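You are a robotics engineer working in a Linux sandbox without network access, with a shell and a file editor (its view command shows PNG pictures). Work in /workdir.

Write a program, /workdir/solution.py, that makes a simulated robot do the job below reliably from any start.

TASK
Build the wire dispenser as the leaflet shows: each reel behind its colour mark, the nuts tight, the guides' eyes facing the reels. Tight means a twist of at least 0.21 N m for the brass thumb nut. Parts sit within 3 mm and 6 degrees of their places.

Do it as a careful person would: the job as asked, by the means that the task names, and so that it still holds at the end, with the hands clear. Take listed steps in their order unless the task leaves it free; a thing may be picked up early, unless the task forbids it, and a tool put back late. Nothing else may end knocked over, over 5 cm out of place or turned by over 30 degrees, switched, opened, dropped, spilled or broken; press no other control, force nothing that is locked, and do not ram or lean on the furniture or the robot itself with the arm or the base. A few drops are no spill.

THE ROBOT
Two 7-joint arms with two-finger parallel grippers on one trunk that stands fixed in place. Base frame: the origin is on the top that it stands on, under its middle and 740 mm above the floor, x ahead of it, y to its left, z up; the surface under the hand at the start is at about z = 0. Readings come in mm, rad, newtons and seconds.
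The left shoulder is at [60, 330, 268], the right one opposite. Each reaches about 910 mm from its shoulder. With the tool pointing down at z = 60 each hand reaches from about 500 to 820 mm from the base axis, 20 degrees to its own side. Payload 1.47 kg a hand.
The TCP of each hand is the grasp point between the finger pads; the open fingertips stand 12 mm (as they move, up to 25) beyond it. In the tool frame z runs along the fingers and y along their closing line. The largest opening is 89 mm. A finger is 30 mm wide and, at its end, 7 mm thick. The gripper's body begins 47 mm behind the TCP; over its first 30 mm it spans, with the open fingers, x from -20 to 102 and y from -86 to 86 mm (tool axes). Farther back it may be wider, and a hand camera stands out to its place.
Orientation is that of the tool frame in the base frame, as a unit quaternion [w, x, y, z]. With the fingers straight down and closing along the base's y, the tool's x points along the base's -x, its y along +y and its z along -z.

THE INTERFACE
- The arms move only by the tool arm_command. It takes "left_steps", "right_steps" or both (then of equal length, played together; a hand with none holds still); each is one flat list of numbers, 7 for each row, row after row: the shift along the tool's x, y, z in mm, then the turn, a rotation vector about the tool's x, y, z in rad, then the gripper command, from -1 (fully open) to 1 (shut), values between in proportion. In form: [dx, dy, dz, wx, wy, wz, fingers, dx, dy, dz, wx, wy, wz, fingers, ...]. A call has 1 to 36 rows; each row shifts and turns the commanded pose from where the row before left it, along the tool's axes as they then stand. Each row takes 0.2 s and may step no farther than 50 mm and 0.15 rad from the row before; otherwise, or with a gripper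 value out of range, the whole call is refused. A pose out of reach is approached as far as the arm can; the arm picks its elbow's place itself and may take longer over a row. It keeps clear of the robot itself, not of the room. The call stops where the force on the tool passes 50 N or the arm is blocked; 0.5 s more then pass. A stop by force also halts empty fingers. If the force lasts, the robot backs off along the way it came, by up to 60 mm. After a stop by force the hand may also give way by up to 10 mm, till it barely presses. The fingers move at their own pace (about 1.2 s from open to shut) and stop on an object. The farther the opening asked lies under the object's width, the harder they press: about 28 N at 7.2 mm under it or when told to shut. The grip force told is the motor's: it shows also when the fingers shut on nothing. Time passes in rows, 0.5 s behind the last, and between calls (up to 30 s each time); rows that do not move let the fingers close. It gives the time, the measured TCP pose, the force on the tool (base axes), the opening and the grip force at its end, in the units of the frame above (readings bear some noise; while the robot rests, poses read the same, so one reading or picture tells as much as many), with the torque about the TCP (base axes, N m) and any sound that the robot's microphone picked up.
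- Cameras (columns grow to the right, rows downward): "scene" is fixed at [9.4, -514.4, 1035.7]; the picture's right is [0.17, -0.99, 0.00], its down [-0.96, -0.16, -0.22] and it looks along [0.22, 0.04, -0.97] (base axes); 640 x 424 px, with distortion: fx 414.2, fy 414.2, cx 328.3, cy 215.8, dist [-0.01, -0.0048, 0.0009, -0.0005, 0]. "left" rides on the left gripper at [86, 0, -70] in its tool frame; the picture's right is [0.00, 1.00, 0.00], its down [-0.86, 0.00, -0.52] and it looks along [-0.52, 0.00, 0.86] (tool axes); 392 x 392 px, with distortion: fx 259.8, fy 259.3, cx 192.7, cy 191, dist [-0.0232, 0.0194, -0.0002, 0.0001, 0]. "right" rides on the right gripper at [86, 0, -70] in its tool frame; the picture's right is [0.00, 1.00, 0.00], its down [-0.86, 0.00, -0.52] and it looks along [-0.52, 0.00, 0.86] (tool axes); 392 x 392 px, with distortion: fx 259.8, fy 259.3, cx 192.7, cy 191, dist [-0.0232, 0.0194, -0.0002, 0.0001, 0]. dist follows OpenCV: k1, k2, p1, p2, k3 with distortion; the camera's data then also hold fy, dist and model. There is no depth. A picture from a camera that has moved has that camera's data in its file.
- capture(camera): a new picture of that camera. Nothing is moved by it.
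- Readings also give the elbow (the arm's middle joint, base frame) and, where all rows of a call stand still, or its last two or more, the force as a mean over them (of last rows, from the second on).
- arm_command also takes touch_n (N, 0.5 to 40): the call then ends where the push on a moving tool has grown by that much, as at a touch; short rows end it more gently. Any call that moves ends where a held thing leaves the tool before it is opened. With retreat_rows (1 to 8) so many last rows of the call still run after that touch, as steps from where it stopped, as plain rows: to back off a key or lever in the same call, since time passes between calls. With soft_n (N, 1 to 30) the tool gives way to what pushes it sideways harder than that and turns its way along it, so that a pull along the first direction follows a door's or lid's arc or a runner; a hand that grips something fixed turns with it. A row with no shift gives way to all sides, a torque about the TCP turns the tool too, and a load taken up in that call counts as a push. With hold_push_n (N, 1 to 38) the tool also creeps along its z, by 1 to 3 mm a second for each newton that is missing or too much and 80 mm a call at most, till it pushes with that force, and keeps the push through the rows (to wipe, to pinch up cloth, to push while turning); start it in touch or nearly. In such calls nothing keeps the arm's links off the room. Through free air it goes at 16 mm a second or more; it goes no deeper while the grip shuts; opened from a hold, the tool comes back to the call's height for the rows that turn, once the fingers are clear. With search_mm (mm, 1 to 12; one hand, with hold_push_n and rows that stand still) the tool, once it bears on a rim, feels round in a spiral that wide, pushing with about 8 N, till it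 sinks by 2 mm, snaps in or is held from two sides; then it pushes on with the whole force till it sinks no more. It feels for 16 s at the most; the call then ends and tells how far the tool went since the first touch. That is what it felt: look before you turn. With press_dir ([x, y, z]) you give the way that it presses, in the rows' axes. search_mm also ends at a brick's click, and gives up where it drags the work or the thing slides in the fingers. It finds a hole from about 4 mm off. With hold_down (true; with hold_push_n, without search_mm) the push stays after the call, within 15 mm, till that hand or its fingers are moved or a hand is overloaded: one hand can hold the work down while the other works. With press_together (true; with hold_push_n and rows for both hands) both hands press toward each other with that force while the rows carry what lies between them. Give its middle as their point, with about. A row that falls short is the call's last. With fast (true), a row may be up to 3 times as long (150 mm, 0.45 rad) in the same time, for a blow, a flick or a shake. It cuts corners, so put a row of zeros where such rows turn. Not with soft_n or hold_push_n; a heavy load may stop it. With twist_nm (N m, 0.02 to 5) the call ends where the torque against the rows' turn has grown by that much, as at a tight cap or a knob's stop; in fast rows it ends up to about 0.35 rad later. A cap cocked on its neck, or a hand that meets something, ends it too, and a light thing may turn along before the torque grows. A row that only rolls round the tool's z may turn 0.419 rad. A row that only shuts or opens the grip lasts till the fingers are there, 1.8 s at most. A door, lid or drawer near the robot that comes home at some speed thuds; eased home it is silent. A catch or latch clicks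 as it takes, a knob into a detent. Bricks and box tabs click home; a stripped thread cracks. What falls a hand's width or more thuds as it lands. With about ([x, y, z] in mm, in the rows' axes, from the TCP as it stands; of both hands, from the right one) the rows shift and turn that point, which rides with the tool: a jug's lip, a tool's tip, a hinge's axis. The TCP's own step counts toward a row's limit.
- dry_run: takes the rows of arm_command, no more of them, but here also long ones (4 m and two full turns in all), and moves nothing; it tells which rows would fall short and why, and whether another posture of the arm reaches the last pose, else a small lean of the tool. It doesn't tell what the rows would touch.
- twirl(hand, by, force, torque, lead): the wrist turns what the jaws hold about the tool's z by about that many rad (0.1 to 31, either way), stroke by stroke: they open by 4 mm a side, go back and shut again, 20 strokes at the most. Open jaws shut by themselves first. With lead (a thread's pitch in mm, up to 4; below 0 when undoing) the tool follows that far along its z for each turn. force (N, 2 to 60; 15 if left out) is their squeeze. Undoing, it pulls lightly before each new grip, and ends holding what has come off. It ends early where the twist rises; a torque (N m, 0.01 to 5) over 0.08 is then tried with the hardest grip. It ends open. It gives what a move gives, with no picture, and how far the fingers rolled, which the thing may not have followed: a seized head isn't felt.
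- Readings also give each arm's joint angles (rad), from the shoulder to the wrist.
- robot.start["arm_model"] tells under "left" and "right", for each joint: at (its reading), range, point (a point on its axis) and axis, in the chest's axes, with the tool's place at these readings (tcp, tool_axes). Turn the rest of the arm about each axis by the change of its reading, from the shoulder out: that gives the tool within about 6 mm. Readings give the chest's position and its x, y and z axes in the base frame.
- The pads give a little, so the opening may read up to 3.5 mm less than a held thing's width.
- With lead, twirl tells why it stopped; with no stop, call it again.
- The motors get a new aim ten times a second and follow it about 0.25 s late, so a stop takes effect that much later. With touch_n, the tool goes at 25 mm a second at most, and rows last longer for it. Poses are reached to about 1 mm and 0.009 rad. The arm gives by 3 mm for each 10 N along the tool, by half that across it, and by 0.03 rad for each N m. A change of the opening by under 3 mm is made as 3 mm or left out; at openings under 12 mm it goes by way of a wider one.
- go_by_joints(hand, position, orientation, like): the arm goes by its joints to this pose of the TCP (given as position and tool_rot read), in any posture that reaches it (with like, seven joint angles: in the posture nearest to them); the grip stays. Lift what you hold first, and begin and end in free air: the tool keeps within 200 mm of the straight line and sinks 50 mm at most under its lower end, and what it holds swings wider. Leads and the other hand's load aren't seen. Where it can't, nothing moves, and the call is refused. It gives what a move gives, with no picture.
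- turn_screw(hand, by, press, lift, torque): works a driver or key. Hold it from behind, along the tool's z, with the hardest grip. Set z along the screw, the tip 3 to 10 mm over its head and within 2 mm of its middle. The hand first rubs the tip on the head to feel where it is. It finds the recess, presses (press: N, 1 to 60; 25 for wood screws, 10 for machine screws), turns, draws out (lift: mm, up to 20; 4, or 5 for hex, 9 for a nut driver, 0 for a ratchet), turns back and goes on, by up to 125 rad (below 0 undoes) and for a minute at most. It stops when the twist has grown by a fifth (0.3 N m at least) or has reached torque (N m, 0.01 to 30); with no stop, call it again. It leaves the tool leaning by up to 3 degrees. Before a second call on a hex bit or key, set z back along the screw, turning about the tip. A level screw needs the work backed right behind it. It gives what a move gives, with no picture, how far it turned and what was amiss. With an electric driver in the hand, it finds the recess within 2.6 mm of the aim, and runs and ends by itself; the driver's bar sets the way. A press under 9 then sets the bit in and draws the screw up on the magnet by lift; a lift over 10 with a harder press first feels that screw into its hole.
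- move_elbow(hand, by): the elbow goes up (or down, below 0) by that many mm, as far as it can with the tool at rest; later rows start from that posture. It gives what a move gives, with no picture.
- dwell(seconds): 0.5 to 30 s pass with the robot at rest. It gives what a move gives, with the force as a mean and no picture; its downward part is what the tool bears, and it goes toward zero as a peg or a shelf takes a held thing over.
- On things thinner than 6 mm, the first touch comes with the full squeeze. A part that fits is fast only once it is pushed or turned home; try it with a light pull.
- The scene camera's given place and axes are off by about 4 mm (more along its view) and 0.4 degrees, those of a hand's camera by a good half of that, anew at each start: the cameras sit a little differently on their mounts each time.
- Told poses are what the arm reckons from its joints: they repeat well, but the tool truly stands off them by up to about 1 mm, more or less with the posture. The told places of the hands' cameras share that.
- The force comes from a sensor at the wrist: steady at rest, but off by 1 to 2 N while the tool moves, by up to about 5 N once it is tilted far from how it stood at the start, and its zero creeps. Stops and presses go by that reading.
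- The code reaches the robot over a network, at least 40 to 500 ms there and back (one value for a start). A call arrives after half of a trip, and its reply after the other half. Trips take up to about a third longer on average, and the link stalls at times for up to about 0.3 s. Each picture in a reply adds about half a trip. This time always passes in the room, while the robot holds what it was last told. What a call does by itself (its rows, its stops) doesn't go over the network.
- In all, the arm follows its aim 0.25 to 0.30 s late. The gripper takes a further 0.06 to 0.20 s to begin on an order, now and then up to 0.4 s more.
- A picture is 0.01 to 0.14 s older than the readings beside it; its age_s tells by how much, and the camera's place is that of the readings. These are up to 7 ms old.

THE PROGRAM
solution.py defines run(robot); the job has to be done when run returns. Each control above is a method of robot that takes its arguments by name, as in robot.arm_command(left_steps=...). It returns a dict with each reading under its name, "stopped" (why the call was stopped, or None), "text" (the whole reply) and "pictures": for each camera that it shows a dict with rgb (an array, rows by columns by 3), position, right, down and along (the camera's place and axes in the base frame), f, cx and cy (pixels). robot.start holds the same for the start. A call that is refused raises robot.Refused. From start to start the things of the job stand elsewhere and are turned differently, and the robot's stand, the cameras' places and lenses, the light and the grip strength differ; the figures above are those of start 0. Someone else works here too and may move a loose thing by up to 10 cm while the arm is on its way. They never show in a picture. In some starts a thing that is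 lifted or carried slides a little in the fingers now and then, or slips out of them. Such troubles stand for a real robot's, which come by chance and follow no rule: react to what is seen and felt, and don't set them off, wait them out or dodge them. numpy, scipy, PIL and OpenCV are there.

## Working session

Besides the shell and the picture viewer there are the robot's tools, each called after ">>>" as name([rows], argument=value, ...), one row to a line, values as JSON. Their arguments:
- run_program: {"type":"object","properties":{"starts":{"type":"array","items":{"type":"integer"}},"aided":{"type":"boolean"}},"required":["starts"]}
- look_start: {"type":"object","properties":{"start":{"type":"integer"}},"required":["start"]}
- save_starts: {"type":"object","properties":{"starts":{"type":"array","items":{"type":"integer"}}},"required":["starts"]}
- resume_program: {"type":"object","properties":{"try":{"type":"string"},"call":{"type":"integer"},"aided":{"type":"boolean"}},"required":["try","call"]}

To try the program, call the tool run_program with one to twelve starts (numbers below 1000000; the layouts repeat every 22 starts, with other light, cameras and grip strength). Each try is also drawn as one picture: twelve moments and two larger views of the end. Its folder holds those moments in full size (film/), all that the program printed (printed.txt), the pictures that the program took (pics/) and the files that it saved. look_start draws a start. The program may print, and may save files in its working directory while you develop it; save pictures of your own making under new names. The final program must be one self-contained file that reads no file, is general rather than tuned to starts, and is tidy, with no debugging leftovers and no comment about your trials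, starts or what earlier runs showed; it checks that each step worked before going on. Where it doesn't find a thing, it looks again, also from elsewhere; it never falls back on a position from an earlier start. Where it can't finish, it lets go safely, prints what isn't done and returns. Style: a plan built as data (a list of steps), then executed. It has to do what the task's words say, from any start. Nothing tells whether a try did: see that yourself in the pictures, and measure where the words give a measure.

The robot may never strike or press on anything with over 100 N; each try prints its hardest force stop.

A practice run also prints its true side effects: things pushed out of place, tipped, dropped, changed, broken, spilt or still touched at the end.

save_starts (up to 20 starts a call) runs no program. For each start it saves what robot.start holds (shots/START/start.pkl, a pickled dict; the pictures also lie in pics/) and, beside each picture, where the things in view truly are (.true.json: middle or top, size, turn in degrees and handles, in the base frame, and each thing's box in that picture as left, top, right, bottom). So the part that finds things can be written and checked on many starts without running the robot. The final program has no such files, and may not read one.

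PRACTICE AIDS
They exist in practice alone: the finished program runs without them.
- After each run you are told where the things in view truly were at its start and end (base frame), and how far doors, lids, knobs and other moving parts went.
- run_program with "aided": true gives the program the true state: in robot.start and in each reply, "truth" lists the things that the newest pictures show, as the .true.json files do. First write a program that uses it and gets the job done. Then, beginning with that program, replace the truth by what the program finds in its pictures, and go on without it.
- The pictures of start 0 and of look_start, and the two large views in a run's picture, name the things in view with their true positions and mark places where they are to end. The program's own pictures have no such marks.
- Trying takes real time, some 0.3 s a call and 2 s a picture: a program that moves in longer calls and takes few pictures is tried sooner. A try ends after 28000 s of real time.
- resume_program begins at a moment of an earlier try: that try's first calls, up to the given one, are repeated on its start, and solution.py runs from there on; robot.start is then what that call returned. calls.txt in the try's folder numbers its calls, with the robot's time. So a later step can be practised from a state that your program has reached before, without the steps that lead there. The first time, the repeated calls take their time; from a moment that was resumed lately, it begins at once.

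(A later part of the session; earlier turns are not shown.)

```bash
cd /workdir && wc -l dev/*.py && cat dev/build.sh
```

```text
    38 dev/cam.py
    21 dev/e1.py
    18 dev/e10.py
    25 dev/e11.py
    17 dev/e12.py
    23 dev/e2.py
    27 dev/e3.py
    34 dev/e4.py
    15 dev/e5.py
    20 dev/e6.py
     6 dev/e7.py
     9 dev/e8.py
    20 dev/e9.py
    50 dev/lib0.py
    54 dev/lib1.py
    25 dev/off.py
    17 dev/show.py
   122 dev/v_cam.py
    70 dev/v_edge.py
     8 dev/v_head.py
    35 dev/v_kin.py
    30 dev/w0_head.py
   117 dev/w1_geo.py
   172 dev/w2_things.py
   230 dev/w3_arm.py
   220 dev/w4_view.py
   147 dev/w5_find.py
   152 dev/w6_eyes.py
   386 dev/w7_job.py
    45 dev/x_data.py
    84 dev/x_dev.py
    23 dev/x_drop.py
    17 dev/x_test.py
    64 dev/x_truth.py
  2341 total
#!/bin/bash
# build.sh [extra dev files]: the final modules plus extras
/workdir/dev/mk.sh w0_head.py w1_geo.py w2_things.py w3_arm.py w4_view.py w5_find.py w6_eyes.py w7_job.py "$@"
```

```bash
cd /workdir && cat dev/w0_head.py dev/w1_geo.py dev/w2_things.py
```

```text
"""Builds the wire dispenser with the right arm and its hand camera.

Lengths are in mm and angles in degrees, in the robot's base frame. A pose of the hand is
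[x, y, z, azimuth, lean]: the TCP, the way the camera's side of the hand points, and how far
the wrist leans toward that side.
"""
import copy
import functools
import itertools
import math
from dataclasses import dataclass, field, replace

import cv2
import numpy as np
from scipy import ndimage, signal
from scipy.spatial.transform import Rotation

UP = np.array([0.0, 0.0, 1.0])


class Trouble(Exception):
    """An action did not work; the step that it belongs to may be tried again."""


class Slipped(Trouble):
    """The held part has left the fingers."""


class NoRoom(Trouble):
    """The hand cannot get to where it is wanted."""


# ---------------------------------------------------------------- geometry

RIM = np.array([[math.cos(angle), math.sin(angle)] for angle in np.arange(32) * math.pi / 16])


def rotation(vector):
    return Rotation.from_rotvec(vector).as_matrix()


def turned(degrees):
    return rotation(UP * math.radians(degrees))


def unit(v):
    return v / np.linalg.norm(v, axis=-1, keepdims=True)


def heading(degrees):
    return np.array([math.cos(math.radians(degrees)), math.sin(math.radians(degrees)), 0.0])


def bearing(v):
    return math.degrees(math.atan2(v[1], v[0]))


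def wrap(degrees, period=360):
    return (degrees + period / 2) % period - period / 2


def apart(a, b):
    """Distance as seen from above."""
    return math.hypot(a[0] - b[0], a[1] - b[1])


def tool_axes(azimuth, lean=0.0):
    return turned(azimuth) @ np.diag([1.0, -1.0, -1.0]) @ rotation([0, -math.radians(lean), 0])


def raised(pose, z):
    return np.r_[pose[:2], z, pose[3:]]


def slab(start, step, half):
    """Where along start + t * step a coordinate enters and leaves -half..half."""
    step = np.where(np.abs(step) < 1e-9, 1e-9, step)
    a, b = (-half - start) / step, (half - start) / step
    return np.minimum(a, b), np.maximum(a, b)


def outside(over):
    """Signed distance from a solid, given how far a point lies beyond each pair of its faces."""
    return np.linalg.norm(np.maximum(over, 0), axis=-1) + np.minimum(over.max(-1), 0)


class Box:
    def __init__(self, middle, axes, half):
        self.middle, self.axes, self.half = np.asarray(middle, float), axes, np.asarray(half, float)
        self.reach, self.girth = np.linalg.norm(self.half), self.half[:2].max()

    def hides(self, eye, points):
        enter, leave = slab((eye - self.middle) @ self.axes, (points - eye) @ self.axes, self.half)
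        enter, leave = enter.max(-1), leave.min(-1)
        return (enter < leave) & (leave > 0) & (enter < 0.998)

    def distance(self, points):
        return outside(np.abs((points - self.middle) @ self.axes) - self.half)

    def hull(self):
        return self.middle + (CORNERS * self.half) @ self.axes.T

    def surface(self, spacing):
        ticks = [np.linspace(-h, h, math.ceil(2 * h / spacing) + 1) for h in self.half]
        grid = np.stack(np.meshgrid(*ticks), -1).reshape(-1, 3)
        return self.middle + grid[(np.abs(grid) > self.half - 1e-6).any(1)] @ self.axes.T


class Cylinder:
    def __init__(self, foot, axis, radius, height):
        self.axis, self.radius, self.half = np.asarray(axis, float), radius, height / 2
        self.middle = np.asarray(foot, float) + self.axis * self.half
        self.reach, self.girth = math.hypot(radius, self.half), radius

    def split(self, vectors):
        along = vectors @ self.axis
        return along, vectors - np.multiply.outer(along, self.axis)

    def hides(self, eye, points):
        (start_z, start), (step_z, step) = self.split(eye - self.middle), self.split(points - eye)
        a = np.maximum((step * step).sum(-1), 1e-9)
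        nearest = -(step @ start) / a
        room = nearest ** 2 - (start @ start - self.radius ** 2) / a
        enter, leave = slab(start_z, step_z, self.half)
        root = np.sqrt(np.maximum(room, 0))
        enter, leave = np.maximum(enter, nearest - root), np.minimum(leave, nearest + root)
        return (room > 0) & (enter < leave) & (leave > 0) & (enter < 0.998)

    def distance(self, points):
        along, across = self.split(points - self.middle)
        return outside(np.stack([np.abs(along) - self.half, np.linalg.norm(across, axis=-1) - self.radius], -1))

    def hull(self):
        across = unit(self.split(np.eye(3)[np.argmin(np.abs(self.axis))])[1])
        rim = self.middle + self.radius * RIM @ [across, np.cross(self.axis, across)]
        return np.vstack([rim - self.half * self.axis, rim + self.half * self.axis])


def clearance(points, solids, enough=25.0):
    """The least distance between the points and the solids, or enough where it is more."""
    least = enough
    for solid in solids:
        near = points[np.linalg.norm(points - solid.middle, axis=1) < solid.reach + least]
        if len(near):
            least = min(least, solid.distance(near).min())
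    return least


# ---------------------------------------------------------------- the kit

PLATE_TOP, SPINDLE_TOP, SOCKET_TOP = 12.0, 91.0, 24.3
LANES = (-88.0, 0.0, 88.0)                      # along the base; each has a spindle, a mark and a socket
SPINDLE_ROW, MARK_ROW, SOCKET_ROW = 28.0, -19.0, -46.0
RACK_FLOOR = 4.0                                # a guide's foot stands this high in its rack
RACK_BLOCKS = ((28, 15.5, 2), (10.5, 10.5, 8))  # half sizes of the rack's bar and socket at each guide
THREAD_LENGTH = 7.0                             # a nut is run down this far
THREAD_PITCH = 1.25


@dataclass(frozen=True)
class Kind:
    """A sort of part, standing as it does in the dispenser; heights count from its foot."""
    name: str
    colour: str
    tiers: tuple        # (radius, bottom, top) of the cylinders that it is made of
    bore: float         # radius
    width: float        # between the fingers
    tips: float         # how far down the fingertips go to take it
    seat: float         # height of its foot in the dispenser

    @property
    def height(self):
        return self.tiers[-1][2]

    @property
    def radius(self):
        return max(tier[0] for tier in self.tiers)


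BRAKE = Kind('brake hub', 'black', ((21, 0, 10), (7.25, 10, 18)), 4.3, 42, 2, 12)
REELS = {colour: Kind(colour + ' wire reel', colour, ((27.8, 0, 3), (25, 3, 43), (27.8, 43, 46)), 8.1, 56, 18, 22)
         for colour in ('yellow', 'white', 'blue')}
CLAMP = Kind('clamp hub', 'red', ((7.25, 0, 8), (16.6, 8, 18)), 4.3, 34, 9, 60)
NUT = Kind('brass thumb nut', 'brass', ((7.25, 0, 4), (14.8, 4, 13), (14.2, 13, 14)), 4.1, 30, 4, 78)
GUIDE = Kind('wire guide', 'white', ((8, 0, 33), (10, 33, 53)), 3.6, 11, 32, 12)
KIT = {**{kind: 1 for kind in REELS.values()}, GUIDE: 3, BRAKE: 3, CLAMP: 3, NUT: 3}


@dataclass(eq=False)
class Thing:
    """Where a rigid thing is: its z axis runs up from its foot."""
    foot: np.ndarray
    axes: np.ndarray

    @property
    def yaw(self):
        return bearing(self.axes[:, 0])

    def world(self, points):
        return self.foot + np.asarray(points, float) @ self.axes.T

    def moved(self, shift, axes=np.eye(3)):
        return replace(self, foot=shift + axes @ self.foot, axes=axes @ self.axes)


@dataclass(eq=False)
class Part(Thing):
    """A guide's eye looks along its y axis; all other parts are round."""
    kind: Kind

    @property
    def middle(self):
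        return self.world(UP * self.kind.height / 2)

    @property
    def tilt(self):
        return math.degrees(math.acos(np.clip(self.axes[2, 2], -1, 1)))

    @property
    def hull(self):
        return np.vstack([solid.hull() for solid in self.solids()])

    @property
    def bulk(self):
        """The solid that the part is best held by."""
        return self.solids()[1] if self.kind in REELS.values() else max(self.solids(), key=lambda solid: solid.girth)

    @property
    def lowest(self):
        return self.hull[:, 2].min()

    def solids(self):
        if self.kind is GUIDE:
            return [Box(self.world([0, 0, 17]), self.axes, [5.5, 5.5, 17]),
                    Cylinder(self.world([0, -5.5, 43]), self.axes[:, 1], 10, 11)]
        return [Cylinder(self.world(UP * bottom), self.axes[:, 2], radius, top - bottom)
                for radius, bottom, top in self.kind.tiers]

    def outline(self, view):
        """Of a guide that stands in a socket only the ring shows clearly."""
        socketed = self.kind is GUIDE and self.tilt < 20 and self.foot[2] < SOCKET_TOP - 5
        return view.silhouette(self.solids()[1:] if socketed else self.solids())

    def edges(self, view, boss=True):
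        """The outline, the rims of bore and boss where they face the camera, and the upper face of a lying guide."""
        edges = [self.outline(view)]
        drum = self.solids()[1] if self.kind is GUIDE else Cylinder(self.foot, self.axes[:, 2], 0, self.kind.height)
        facing = unit(view.place - drum.middle) @ drum.axis
        if abs(facing) > 0.5:
            end, rim = drum.middle + np.sign(facing) * drum.half * drum.axis, self.kind.tiers[-int(facing > 0)][0]
            for radius in [self.kind.bore] + [rim] * (boss and rim < 8):
                edges.append(view.silhouette([Cylinder(end, drum.axis, radius, 0)], radius / 6))
        if self.kind is GUIDE and self.tilt > 45:
            side = np.eye(3)[np.argmax(np.abs(self.axes[2, :2]))]
            middle = self.world([0, 0, 16.5] + 5.5 * side * np.sign(self.axes[2] @ side))
            edges.append(view.silhouette([Box(middle, self.axes, [5.5, 5.5, 16.5] * (1 - side))], 1.0))
        return np.hstack(edges)


class Base(Thing):
    """The dispenser's base: x runs along the row of lanes, y from the sockets to the spindles."""

    def seat(self, kind, lane):
        """A part of this kind in its place."""
        row = SOCKET_ROW if kind is GUIDE else SPINDLE_ROW
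        return Part(self.world([LANES[lane], row, kind.seat]), self.axes, kind)

    def mark(self, lane):
        return Box(self.world([LANES[lane], MARK_ROW, PLATE_TOP]), self.axes, [20.05, 7.03, 0.01])

    @property
    def plate(self):
        return Box(self.world([0, 0, 5.5]), self.axes, [124.6, 59.55, 5.5])

    def solids(self):
        solids = [self.plate]
        for u in LANES:
            solids.append(Cylinder(self.world([u, SPINDLE_ROW, PLATE_TOP]), UP, 4.5, SPINDLE_TOP - PLATE_TOP))
            solids.append(Box(self.world([u, SOCKET_ROW, SOCKET_TOP - 6]), self.axes, [10.5, 10.5, 6]))
        return solids

    def edges(self, view):
        """The edges of the marks, of the sockets' holes and of the plate's top."""
        holes = [Box(self.world([u, SOCKET_ROW, SOCKET_TOP]), self.axes, [6.05, 6.05, 0]) for u in LANES]
        plate = Box(self.world([0, 0, PLATE_TOP - 1]), self.axes, [124.6, 59.55, 0])
        faces = [(self.mark(lane), 3) for lane in range(3)] + [(hole, 3) for hole in holes] + [(plate, 8)]
        return np.hstack([view.silhouette([face], spacing) for face, spacing in faces])


@dataclass
class Bench:
    """What is known of the things on the table."""
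    base: Base = None
    marks: tuple = ()                               # each lane's colour
    loose: list = field(default_factory=list)       # parts that wait to be taken
    fitted: list = field(default_factory=list)      # (kind, lane) of the parts in the dispenser
    rack: list = field(default_factory=list)        # solids of the black rack that the guides stand in
    leaflet: list = field(default_factory=list)     # its solid

    def parts(self, but=None):
        """All parts, but for one loose or fitted one."""
        return ([part for part in self.loose if part is not but]
                + [self.base.seat(*entry) for entry in self.fitted if entry != but])

    def missing(self, kind):
        return KIT[kind] - sum(part.kind is kind for part in self.parts())

    def solids(self, but=None):
        """The plate first, then all the rest."""
        parts = [solid for part in self.parts(but) for solid in part.solids()]
        return self.base.solids() + self.rack + self.leaflet + parts

    def alike(self, colour, but=None):
        """The solids that could be taken for a part of a colour."""
        colours = ('yellow', 'brass') if colour in ('yellow', 'brass') else (colour,)
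        marks = [self.base.mark(lane) for lane, mark in enumerate(self.marks) if mark in colours]
        parts = [solid for part in self.parts(but) if part.kind.colour in colours for solid in part.solids()]
        return self.base.solids()[1:] + self.rack * (colour == 'black') + self.leaflet + marks + parts
```

```bash
cd /workdir && cat dev/w3_arm.py dev/w4_view.py
```

```text
# ---------------------------------------------------------------- the arm

OPEN = 88.8
CRUISE = 165.0          # height of the TCP at which any held part passes over the dispenser
COLUMN_ROOM = 72.0      # the robot keeps its hand this far from the axis of its column
INNER_RADIUS = 215.0    # nearer to the column than about this, the wrist has to be turned over
POSTURES = [[-0.46, -0.9, -0.32, 2.7, -0.26, 1.32, 1.84],       # joint angles from the usual posture ...
            [-0.7, -0.6, -0.3, 2.8, 0.2, 0.2, 1.4],
            [-0.4, -0.72, -0.4, 2.75, 2.4, -0.35, -0.7],
            [0.37, -0.52, -0.88, 2.34, 2.72, -1.19, -0.98]]     # ... to that with the wrist turned over


def fingertip(opening):
    """How far the fingertips stand beyond the TCP: they swing on 55 mm links."""
    return math.sqrt(55.0 ** 2 - (opening / 2 - 8.9) ** 2) - 30.0


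def span(x, y, z):
    """A box in the tool's frame from its three ranges."""
    low, high = np.array([x, y, z], float).T
    return Box((low + high) / 2, np.eye(3), np.abs(high - low) / 2)


def finger_boxes(opening):
    half, tip = opening / 2, fingertip(opening)
    return [span((-16, 16), (side * half, side * min(half + thick, 86)), (tip - back, tip - front))
            for side in (-1, 1) for thick, front, back in ((7.5, 0, 12), (14, 12, 45), (30, 45, 60), (50, 60, 95))]


@functools.lru_cache(maxsize=None)
def hand_points(opening):
    """Points all over the fingers, the gripper's body, its camera and the wrist, in the tool's frame."""
    bulk = [span((-38, 38), (-53, 53), (-160, -90)), span((-57, -28), (-19, 19), (-122, -82)),
            span((75, 110), (-16, 16), (-100, -60)), span((38, 85), (-8, 8), (-128, -88)),
            span((-42, 42), (-42, 42), (-300, -160))]
    near = finger_boxes(opening) + [span((-28, 28), (-53, 53), (-90, -47))]
    return np.vstack([box.surface(6) for box in near] + [box.surface(15) for box in bulk])


def hand_at(pose, opening):
    return pose[:3] + hand_points(round(opening)) @ tool_axes(*pose[3:]).T


class Arm:
    """The right arm. It keeps track of the commanded pose, since rows are steps from there."""

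    def __init__(self, robot):
        self.robot, self.reading = robot, robot.start
        self.column = np.array(robot.start['arm_model']['right']['point'][0]) * [1, 1, 0]
        self.fingers = -1.0
        self.tall = []          # solids that reach up to the hand as it cruises
        self.aim = self.position, self.axes

    @property
    def position(self):
        return np.array(self.reading['right_position'], float)

    @property
    def axes(self):
        return Rotation.from_quat(np.roll(self.reading['right_tool_rot'], -1)).as_matrix()

    @property
    def pose(self):
        axes = self.axes
        return np.r_[self.position, bearing(axes[:, 1]) + 90, -math.degrees(math.asin(axes[2, 0]))]

    @property
    def opening(self):
        return self.reading['right_grip_width']

    @property
    def flipped(self):
        return self.reading['right_joint angles'][5] < 0

    def radius(self, point):
        return apart(point, self.column)

    def rows(self, poses, step, turn=0.14):
        """Rows from the commanded pose through the given ones, and a last one at rest."""
        rows, (place, axes) = [], self.aim
        for pose in poses:
            shift = pose[:3] - place
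            twist = Rotation.from_matrix(axes.T @ tool_axes(*pose[3:])).as_rotvec()
            count = max(1, math.ceil(max(np.linalg.norm(shift) / step, np.linalg.norm(twist) / turn)))
            for _ in range(count):
                rows.append([*(shift @ axes / count), *(twist / count), self.fingers])
                axes = axes @ rotation(twist / count)
            place = pose[:3]
        return rows + [[0.0] * 6 + [self.fingers]]

    def command(self, rows, **options):
        """Plays rows; True where they all ran."""
        for first in range(0, len(rows), 36):
            steps = np.ravel(rows[first:first + 36]).tolist()
            self.reading = self.robot.arm_command(right_steps=steps, **options)
            if 'left the tool' in str(self.reading['stopped']):
                self.aim = self.position, self.axes
                raise Slipped('the part has left the fingers')
            if self.reading['stopped'] or 'out of reach' in self.reading['text']:
                return False
        return True

    def move(self, *poses, step=45.0, **options):
        """Goes through the poses in straight lines; True where it got to the last."""
        arrived = self.command(self.rows(poses, step), **options)
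        goal = poses[-1][:3].copy(), tool_axes(*poses[-1][3:])
        if arrived:
            self.aim = goal
        elif np.allclose(goal[1], self.aim[1], atol=1e-3) and 'as far along' in str(self.reading['stopped']):
            self.aim = self.position, goal[1]
        else:
            self.aim = self.position, self.axes
        return arrived

    def settle(self, pose):
        """Goes to a near pose and takes out what the readings show it to be off by."""
        self.move(pose)
        for _ in range(2):
            if np.linalg.norm(self.position - pose[:3]) > 0.7:
                self.aim = self.position, self.aim[1]
                self.move(pose)

    def reaches(self, poses):
        steps = np.ravel(self.rows(poses, step=200.0, turn=0.6)).tolist()
        return 'fall short' not in self.robot.dry_run(right_steps=steps)['text']

    def grip(self, opening):
        self.fingers = float(np.clip(1 - 2 * opening / OPEN, -1, 1))
        self.command([[0.0] * 6 + [self.fingers]])

    def rise(self, z=CRUISE):
        """Straight up, where the hand is lower than z."""
        place, axes = self.aim
        if place[2] < z - 2:
            self.move(np.r_[place[:2], z, self.pose[3:]])

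    def feel_in(self, force, search):
        """Presses down, feeling round for the hole; True where the held part has sunk in or is held in it."""
        self.command([[0.0] * 6 + [self.fingers]] * 3, hold_push_n=force, search_mm=search,
                     press_dir=(-UP @ self.aim[1]).tolist())
        self.aim = self.position, self.axes
        return 'held from two sides' in str(self.reading['stopped'])

    def twirl(self, **options):
        self.reading = self.robot.twirl(hand='right', **options)
        self.aim = self.position, self.axes
        self.fingers = float(np.clip(1 - 2 * self.opening / OPEN, -1, 1))

    def swing_to(self, pose):
        """The turn about the column and the hand's own turn that lead to a pose, and the last joint's angle there."""
        swing = wrap(bearing(pose[:3] - self.column) - bearing(self.position - self.column))
        now = math.degrees(self.reading['right_joint angles'][6])
        then = wrap(now - (pose[3] - self.pose[3] - swing))
        return swing, swing + now - then, then

    def route(self, pose):
        """Poses that lead round the column to a pose at cruising height or above."""
        start = self.pose
        swing, turn, _ = self.swing_to(pose)
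        radii = self.radius(start), self.radius(pose)
        count = math.ceil(max(apart(start, pose) / 45, abs(start[2] - pose[2]) / 45, abs(turn) / 24,
                              abs(start[4] - pose[4]) / 16, 0.1))
        poses = []
        for share in np.arange(1, count) / count:
            bulge = min(1.0, 4 * share * (1 - share) * abs(turn) / 60)
            radius = radii[0] + share * (radii[1] - radii[0])
            radius += bulge * (max(radius, INNER_RADIUS) - radius)
            place = self.column + radius * heading(bearing(start[:3] - self.column) + share * swing)
            z, lean = start[[2, 4]] + share * (pose[[2, 4]] - start[[2, 4]])
            poses.append(np.r_[place[:2], z, start[3] + share * turn, lean])
        return poses + [pose]

    def tool_at(self, angles):
        """The TCP and the tool's axes at these joint angles."""
        model = self.robot.start['arm_model']['right']
        place, axes = np.array(model['tcp'], float), np.array(model['tool_axes'], float).T
        for point, axis, angle in reversed(list(zip(model['point'], model['axis'], np.subtract(angles, model['at'])))):
            turn = rotation(unit(np.array(axis, float)) * angle)
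            place, axes = point + turn @ (place - point), turn @ axes
        chest = np.array(self.reading['chest axes'], float).T
        return self.reading['chest position'] + chest @ place, chest @ axes

    def take_posture(self, flipped):
        """Goes to a free place beside the column and there turns the wrist over, or back."""
        postures = POSTURES if flipped else POSTURES[::-1]
        home = self.tool_at(POSTURES[0])[0]
        self.rise()
        self.move(*self.route(np.r_[home, self.pose[3] + self.swing_to(np.r_[home, 0])[0], 0]))
        for angles in postures[-1:] if flipped == self.flipped else postures:
            place, axes = self.tool_at(angles)
            turn = Rotation.from_matrix(axes)
            try:
                self.reading = self.robot.go_by_joints(hand='right', position=place.tolist(), like=angles,
                                                       orientation=np.roll(turn.as_quat(), 1).tolist())
                self.aim = place, turn.as_matrix()
            except self.robot.Refused:
                continue

    def must_flip(self, point):
        """Whether the elbow cannot fold far enough to bring the TCP there in the usual posture."""
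        return self.radius(point) < INNER_RADIUS - 0.4 * max(0.0, point[2] - 65)

    def postures(self, flipped):
        """Brings the arm into one posture after another, the one asked for first; None asks for neither."""
        if flipped in (None, self.flipped):
            yield
        for posture in (bool(flipped), not flipped):
            self.take_posture(posture)
            yield

    def travel(self, pose, then=()):
        """Goes to a pose in free air from which the poses in then are in reach; False where they are not."""
        self.rise()
        route = self.route(pose)
        room = min(clearance(hand_at(way, self.opening), self.tall) for way in route)
        if room < 1 or not self.reaches(route + list(then)):
            return False
        if not self.move(*route):
            raise Trouble('the arm was stopped on its way')
        return True

    def park_other(self):
        """Moves the left hand out of the way, to its own side."""
        goal = np.array([330.0, 230.0, 380.0])
        axes = Rotation.from_quat(np.roll(self.reading['left_tool_rot'], -1)).as_matrix()
        shift = (goal - self.reading['left_position']) @ axes
        count = math.ceil(np.linalg.norm(shift) / 45) + 1
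        self.reading = self.robot.arm_command(left_steps=[*(shift / count).tolist(), 0.0, 0.0, 0.0, -1.0] * count)


# ---------------------------------------------------------------- pictures

TABLE_GREEN = np.array([0.77, 1.0, 0.88], np.float32)


def ramp(value, none, full):
    return np.clip((value - none) / (full - none), 0, 1)


def colour_maps(rgb):
    """How much each pixel looks like each colour, from 0 to 1; the table's green tells the light."""
    hue, saturation, value = cv2.split(cv2.cvtColor(rgb / 255, cv2.COLOR_RGB2HSV))
    green = (np.abs(hue - 148) < 38) & (saturation > 0.15) & (value > 0.2)
    light = np.median(rgb[green], axis=0) if green.sum() > 500 else 110 * TABLE_GREEN
    colour = TABLE_GREEN * (cv2.GaussianBlur(rgb, (0, 0), 0.7) + 4) / (light + 4)
    red, blue = np.log(colour[..., 0] / colour[..., 1]), np.log(colour[..., 2] / colour[..., 1])
    bright = colour.max(-1)
    plain = ramp(red, -0.2, -0.1) * ramp(red, 0.3, 0.15) * ramp(blue, -0.4, -0.25) * ramp(blue, 0.25, 0.12)
    gold = ramp(blue, -0.25, -0.45) * ramp(red, 0.65, 0.5) * ramp(red, -0.22, -0.12)
    glare = ramp(rgb[..., 1], 235, 250)
    return {'black': plain * ramp(bright, 1.0, 0.7), 'white': plain * ramp(bright, 0.6, 1.0),
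            'yellow': gold, 'brass': np.maximum(gold, glare),
            'red': ramp(red, 0.2, 0.45) * ramp(blue, -0.6, -0.35), 'blue': ramp(blue, 0.1, 0.3),
            'table': ramp(red, -0.1, -0.2) * ramp(blue, 0.1, 0.0),
            'plain': plain, 'pale': np.log(colour[..., 0]) + 3 * (red - blue), 'dark': -np.log(bright)}


class View:
    """One picture of the hand camera, with the tool's pose and the camera's corrected place."""

    def __init__(self, picture, reading, mount):
        self.rgb = picture['rgb'].astype(np.float32)
        self.colours = colour_maps(self.rgb)
        self.focal = np.array([picture['f'], picture.get('fy', picture['f'])], float)
        self.centre = np.array([picture['cx'], picture['cy']], float)
        self.dist = np.array(picture.get('dist', np.zeros(5)), float)
        left, _, right = np.linalg.svd(np.array([picture['right'], picture['down'], picture['along']], float))
        self.told_axes, self.told_place = left @ right, np.array(picture['position'], float)
        self.set_mount(mount)
        self.tcp = np.array(reading['right_position'], float)
        self.tool = Rotation.from_quat(np.roll(reading['right_tool_rot'], -1)).as_matrix()
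        half, tip = max(reading['right_grip_width'], 0) / 2, fingertip(reading['right_grip_width'])
        boxes = [span((-x, x), (side * (half + y0), side * (half + y1)), (tip + z0, tip + z1)) for side in (-1, 1)
                 for x, y0, y1, z0, z1 in ((16.5, 0, 9, -42, 1.5), (16.5, 2, 17, -48, -18), (19, 2, 45, -75, -42))]
        self.fingers = [Box(self.tcp + self.tool @ box.middle, self.tool, box.half) for box in boxes]

    def set_mount(self, mount):
        """mount: the camera's shift and turn against its told place, in its own axes."""
        self.place = self.told_place + mount[:3] @ self.told_axes
        self.axes = rotation(np.radians(mount[3:])) @ self.told_axes

    def project(self, points):
        local = (points - self.place) @ self.axes.T
        flat = np.clip(local[..., :2] / np.maximum(local[..., 2:], 1.0), -2, 2)
        x, y = flat[..., 0], flat[..., 1]
        k1, k2, p1, p2, k3 = self.dist
        r2 = x * x + y * y
        radial = 1 + r2 * (k1 + r2 * (k2 + r2 * k3))
        bent = np.stack([x * radial + 2 * p1 * x * y + p2 * (r2 + 2 * x * x),
                         y * radial + p1 * (r2 + 2 * y * y) + 2 * p2 * x * y], -1)
        return bent * self.focal + self.centre

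    def sees(self, points, solids=()):
        """Which points lie in the picture with neither a finger nor one of the solids before them."""
        pixels = self.project(points)
        seen = np.all((pixels > 4) & (pixels < np.array(self.rgb.shape[1::-1]) - 5), -1)
        for solid in [*self.fingers, *solids]:
            seen[seen] = ~solid.hides(self.place, points[seen])
        return seen

    def likeness(self, colour, points):
        """How much of a colour shows at a two-dimensional array of points."""
        return cv2.remap(self.colours[colour], self.project(points).astype(np.float32), None, cv2.INTER_LINEAR)

    def covered(self, solids):
        """Which pixels show one of the solids."""
        height, width = self.rgb.shape[:2]
        pixels = np.dstack(np.meshgrid(np.arange(0.5, width, 2), np.arange(0.5, height, 2)))
        lens = np.vstack([np.c_[np.diag(self.focal), self.centre], UP])
        flat = cv2.undistortPoints(pixels.reshape(-1, 1, 2), lens, self.dist)[:, 0]
        rays = unit(np.c_[flat, np.ones(len(flat))] @ self.axes)
        hit = np.zeros(len(rays), bool)
        for solid in solids:
            way = solid.middle - self.place
            near = (rays @ way) ** 2 > way @ way - solid.reach ** 2
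            hit[near] |= solid.hides(self.place, self.place + 2000 * rays[near])
        return cv2.resize(hit.reshape(pixels.shape[:2]).astype(np.uint8), (width, height)) > 0

    def without(self, colour, alike, plate):
        """This view with a colour unknown wherever a known thing may show it, and told from the grey of the plate."""
        known = ndimage.binary_dilation(self.covered(self.fingers + alike), iterations=2)
        on_plate = ndimage.binary_dilation(self.covered([plate]), iterations=2)
        likeness, plain = self.colours[colour], self.colours['plain']
        bare = on_plate & ~known & (plain > 0.5)
        if colour in ('white', 'black') and bare.sum() > 50:
            level = self.colours['pale' if colour == 'white' else 'dark']
            likeness = np.where(on_plate, plain * ramp(level - np.median(level[bare]), 0.15, 0.5), likeness)
        view = copy.copy(self)
        view.colours = {colour: np.where(known, np.float32('nan'), likeness)}
        return view

    def silhouette(self, solids, spacing=2.0):
        """Points on the outline that solids show together, and beside each a point just outside it."""
        points, beside = [], []
        for solid in solids:
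            corners = solid.hull()
            corners = corners[cv2.convexHull(self.project(corners).astype(np.float32), returnPoints=False)[:, 0]]
            sides = np.roll(corners, -1, axis=0) - corners
            lengths = np.linalg.norm(sides, axis=1) + 1e-9
            ends = np.cumsum(lengths)
            along = np.arange(spacing / 2, ends[-1], spacing)
            side = np.searchsorted(ends, along)
            rim = corners[side] + sides[side] * (1 - (ends[side] - along) / lengths[side])[:, None]
            outward = unit(np.cross(sides[side], rim - self.place))
            behind = self.place + 2 * (rim + outward - self.place)
            free = ~np.any([other.hides(self.place, behind) for other in solids], axis=0)
            points.append(rim[free])
            beside.append(rim[free] + 0.1 * outward[free])
        return np.array([np.vstack(points), np.vstack(beside)])

    def across(self, outline, image, offsets):
        """An outline's pixels, its outward normals there, and an image's values at offsets along these."""
        pixels, beside = self.project(outline)
        normals = unit(beside - pixels)
        lines = (pixels[:, None] + normals[:, None] * offsets[:, None]).astype(np.float32)
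        aside = (normals[:, None, ::-1] * [-1, 1]).astype(np.float32)
        values = sum(cv2.remap(image, lines + step * aside, None, cv2.INTER_LINEAR) for step in (-1, 0, 1)) / 3
        return pixels, normals, values

    def find_edges(self, outline, reach, colour=None):
        """Looks across an outline, up to reach pixels, for the step out of a colour, or else for any step.

        Returns the normals, how far along them the steps lie from the picture's corner, and which are clear.
        """
        offsets = np.arange(-reach - 1.5, reach + 1.51, 0.5)
        pixels, normals, values = self.across(outline, self.colours[colour] if colour else self.rgb, offsets)
        steps = values[:, :-4] - values[:, 4:]
        steps = 30 * np.fmax(steps, 0) if colour else np.linalg.norm(steps, axis=-1)
        before, step, after, offsets = steps[:, :-2], steps[:, 1:-1], steps[:, 2:], offsets[3:-3]
        score = np.sqrt(step) * np.exp(-0.5 * (offsets / reach) ** 2) * (step >= np.maximum(before, after))
        best = np.arange(len(pixels)), np.argmax(score, axis=1)
        shift = 0.25 * (before - after)[best] / np.minimum((before - 2 * step + after)[best], -1e-6)
        places = (pixels * normals).sum(1) + offsets[best[1]] + np.clip(shift, -0.25, 0.25)
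        return normals, places, (score[best] > 0) & (step[best] > 7)


def sightings(lines, views, solids):
    """Each view that shows something of the lines of a thing, with that piece."""
    for view in views:
        outline = lines(view)
        seen = view.sees(outline[0], solids)
        if seen.sum() >= max(8, 0.15 * len(seen)):
            yield view, outline[:, seen]


def match(part, views, solids):
    """How well a part's outline parts its colour from others, from 0 to 1; less where no view shows most of it."""
    steps, most = [0.0], 0.0
    for view, outline in sightings(part.outline, views, solids):
        values = view.across(outline, view.colours[part.kind.colour], np.array([-5.0, -2.0, 2.5]))[2]
        step = values[:, :2].max(1) - values[:, 2]
        steps += list(step[np.isfinite(step)])
        most = max(most, np.isfinite(step).sum() / part.outline(view).shape[1])
    return float(np.mean(steps)) * min(1.0, most / 0.6)


def sharpness(part, view):
    """How strong the steps are at a part's upper and lower edges in a view."""
    edges = part.edges(view, boss=False)
    _, normals, values = view.across(edges, view.rgb, np.array([-1.0, 1.0]))
    steps = np.linalg.norm(values[:, 0] - values[:, 1], axis=1)
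    return np.average(np.log(steps + 3), weights=normals[:, 1] ** 4 * view.sees(edges[0]) + 1e-9)


def align(thing, views, solids, spread, reaches, colour=None, mount=None):
    """Moves a thing till its outline lies on the edges in the views; the solids hide what is behind them.

    spread: by how much it may be off, along and about x, y and z. Six more numbers let the
    camera's mount change too. Returns the thing and the share of its outline that lies on an edge.
    """
    free = np.flatnonzero(spread)
    centre = thing.middle if isinstance(thing, Part) else thing.foot

    def placed(amounts):
        change = np.zeros(len(spread))
        change[free] = amounts * np.take(spread, free)
        for view in views if mount is not None else ():
            view.set_mount(mount + change[6:])
        turn = rotation(np.radians(change[3:6]))
        return thing.moved(centre - turn @ centre + change[:3], turn), change[6:]

    def misses(amounts):
        now = placed(amounts)[0]
        return np.concatenate([(view.project(now.world(points)) * normals).sum(1) - places
                               for view, points, normals, places in edges])

    amounts, support = np.zeros(len(free)), 0.0
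    for reach in reaches:
        now, edges, count = placed(amounts)[0], [], 0
        coarse = colour if reach > 2 else None
        for view, outline in sightings(now.outline if coarse else now.edges, views, solids):
            normals, places, clear = view.find_edges(outline, reach, coarse)
            edges.append((view, (outline[0, clear] - now.foot) @ now.axes, normals[clear], places[clear]))
            count += len(clear)
        if not count:
            return thing, 0.0
        miss = misses(amounts)
        slope = np.column_stack([(misses(amounts + step) - miss) / 1e-3 for step in 1e-3 * np.eye(len(free))])
        step = np.zeros(len(free))
        for _ in range(8):
            weights = 100 * len(edges) / count / (1 + ((miss + slope @ step) / (0.2 * reach)) ** 2)
            step = -np.linalg.solve(slope.T * weights @ slope + np.eye(len(free)), slope.T * weights @ miss + amounts)
        amounts = amounts + step
        support = np.sum(np.abs(miss + slope @ step) < 0.8) / count
    thing, change = placed(amounts)
    if mount is not None:
        mount += change
    return thing, support
```

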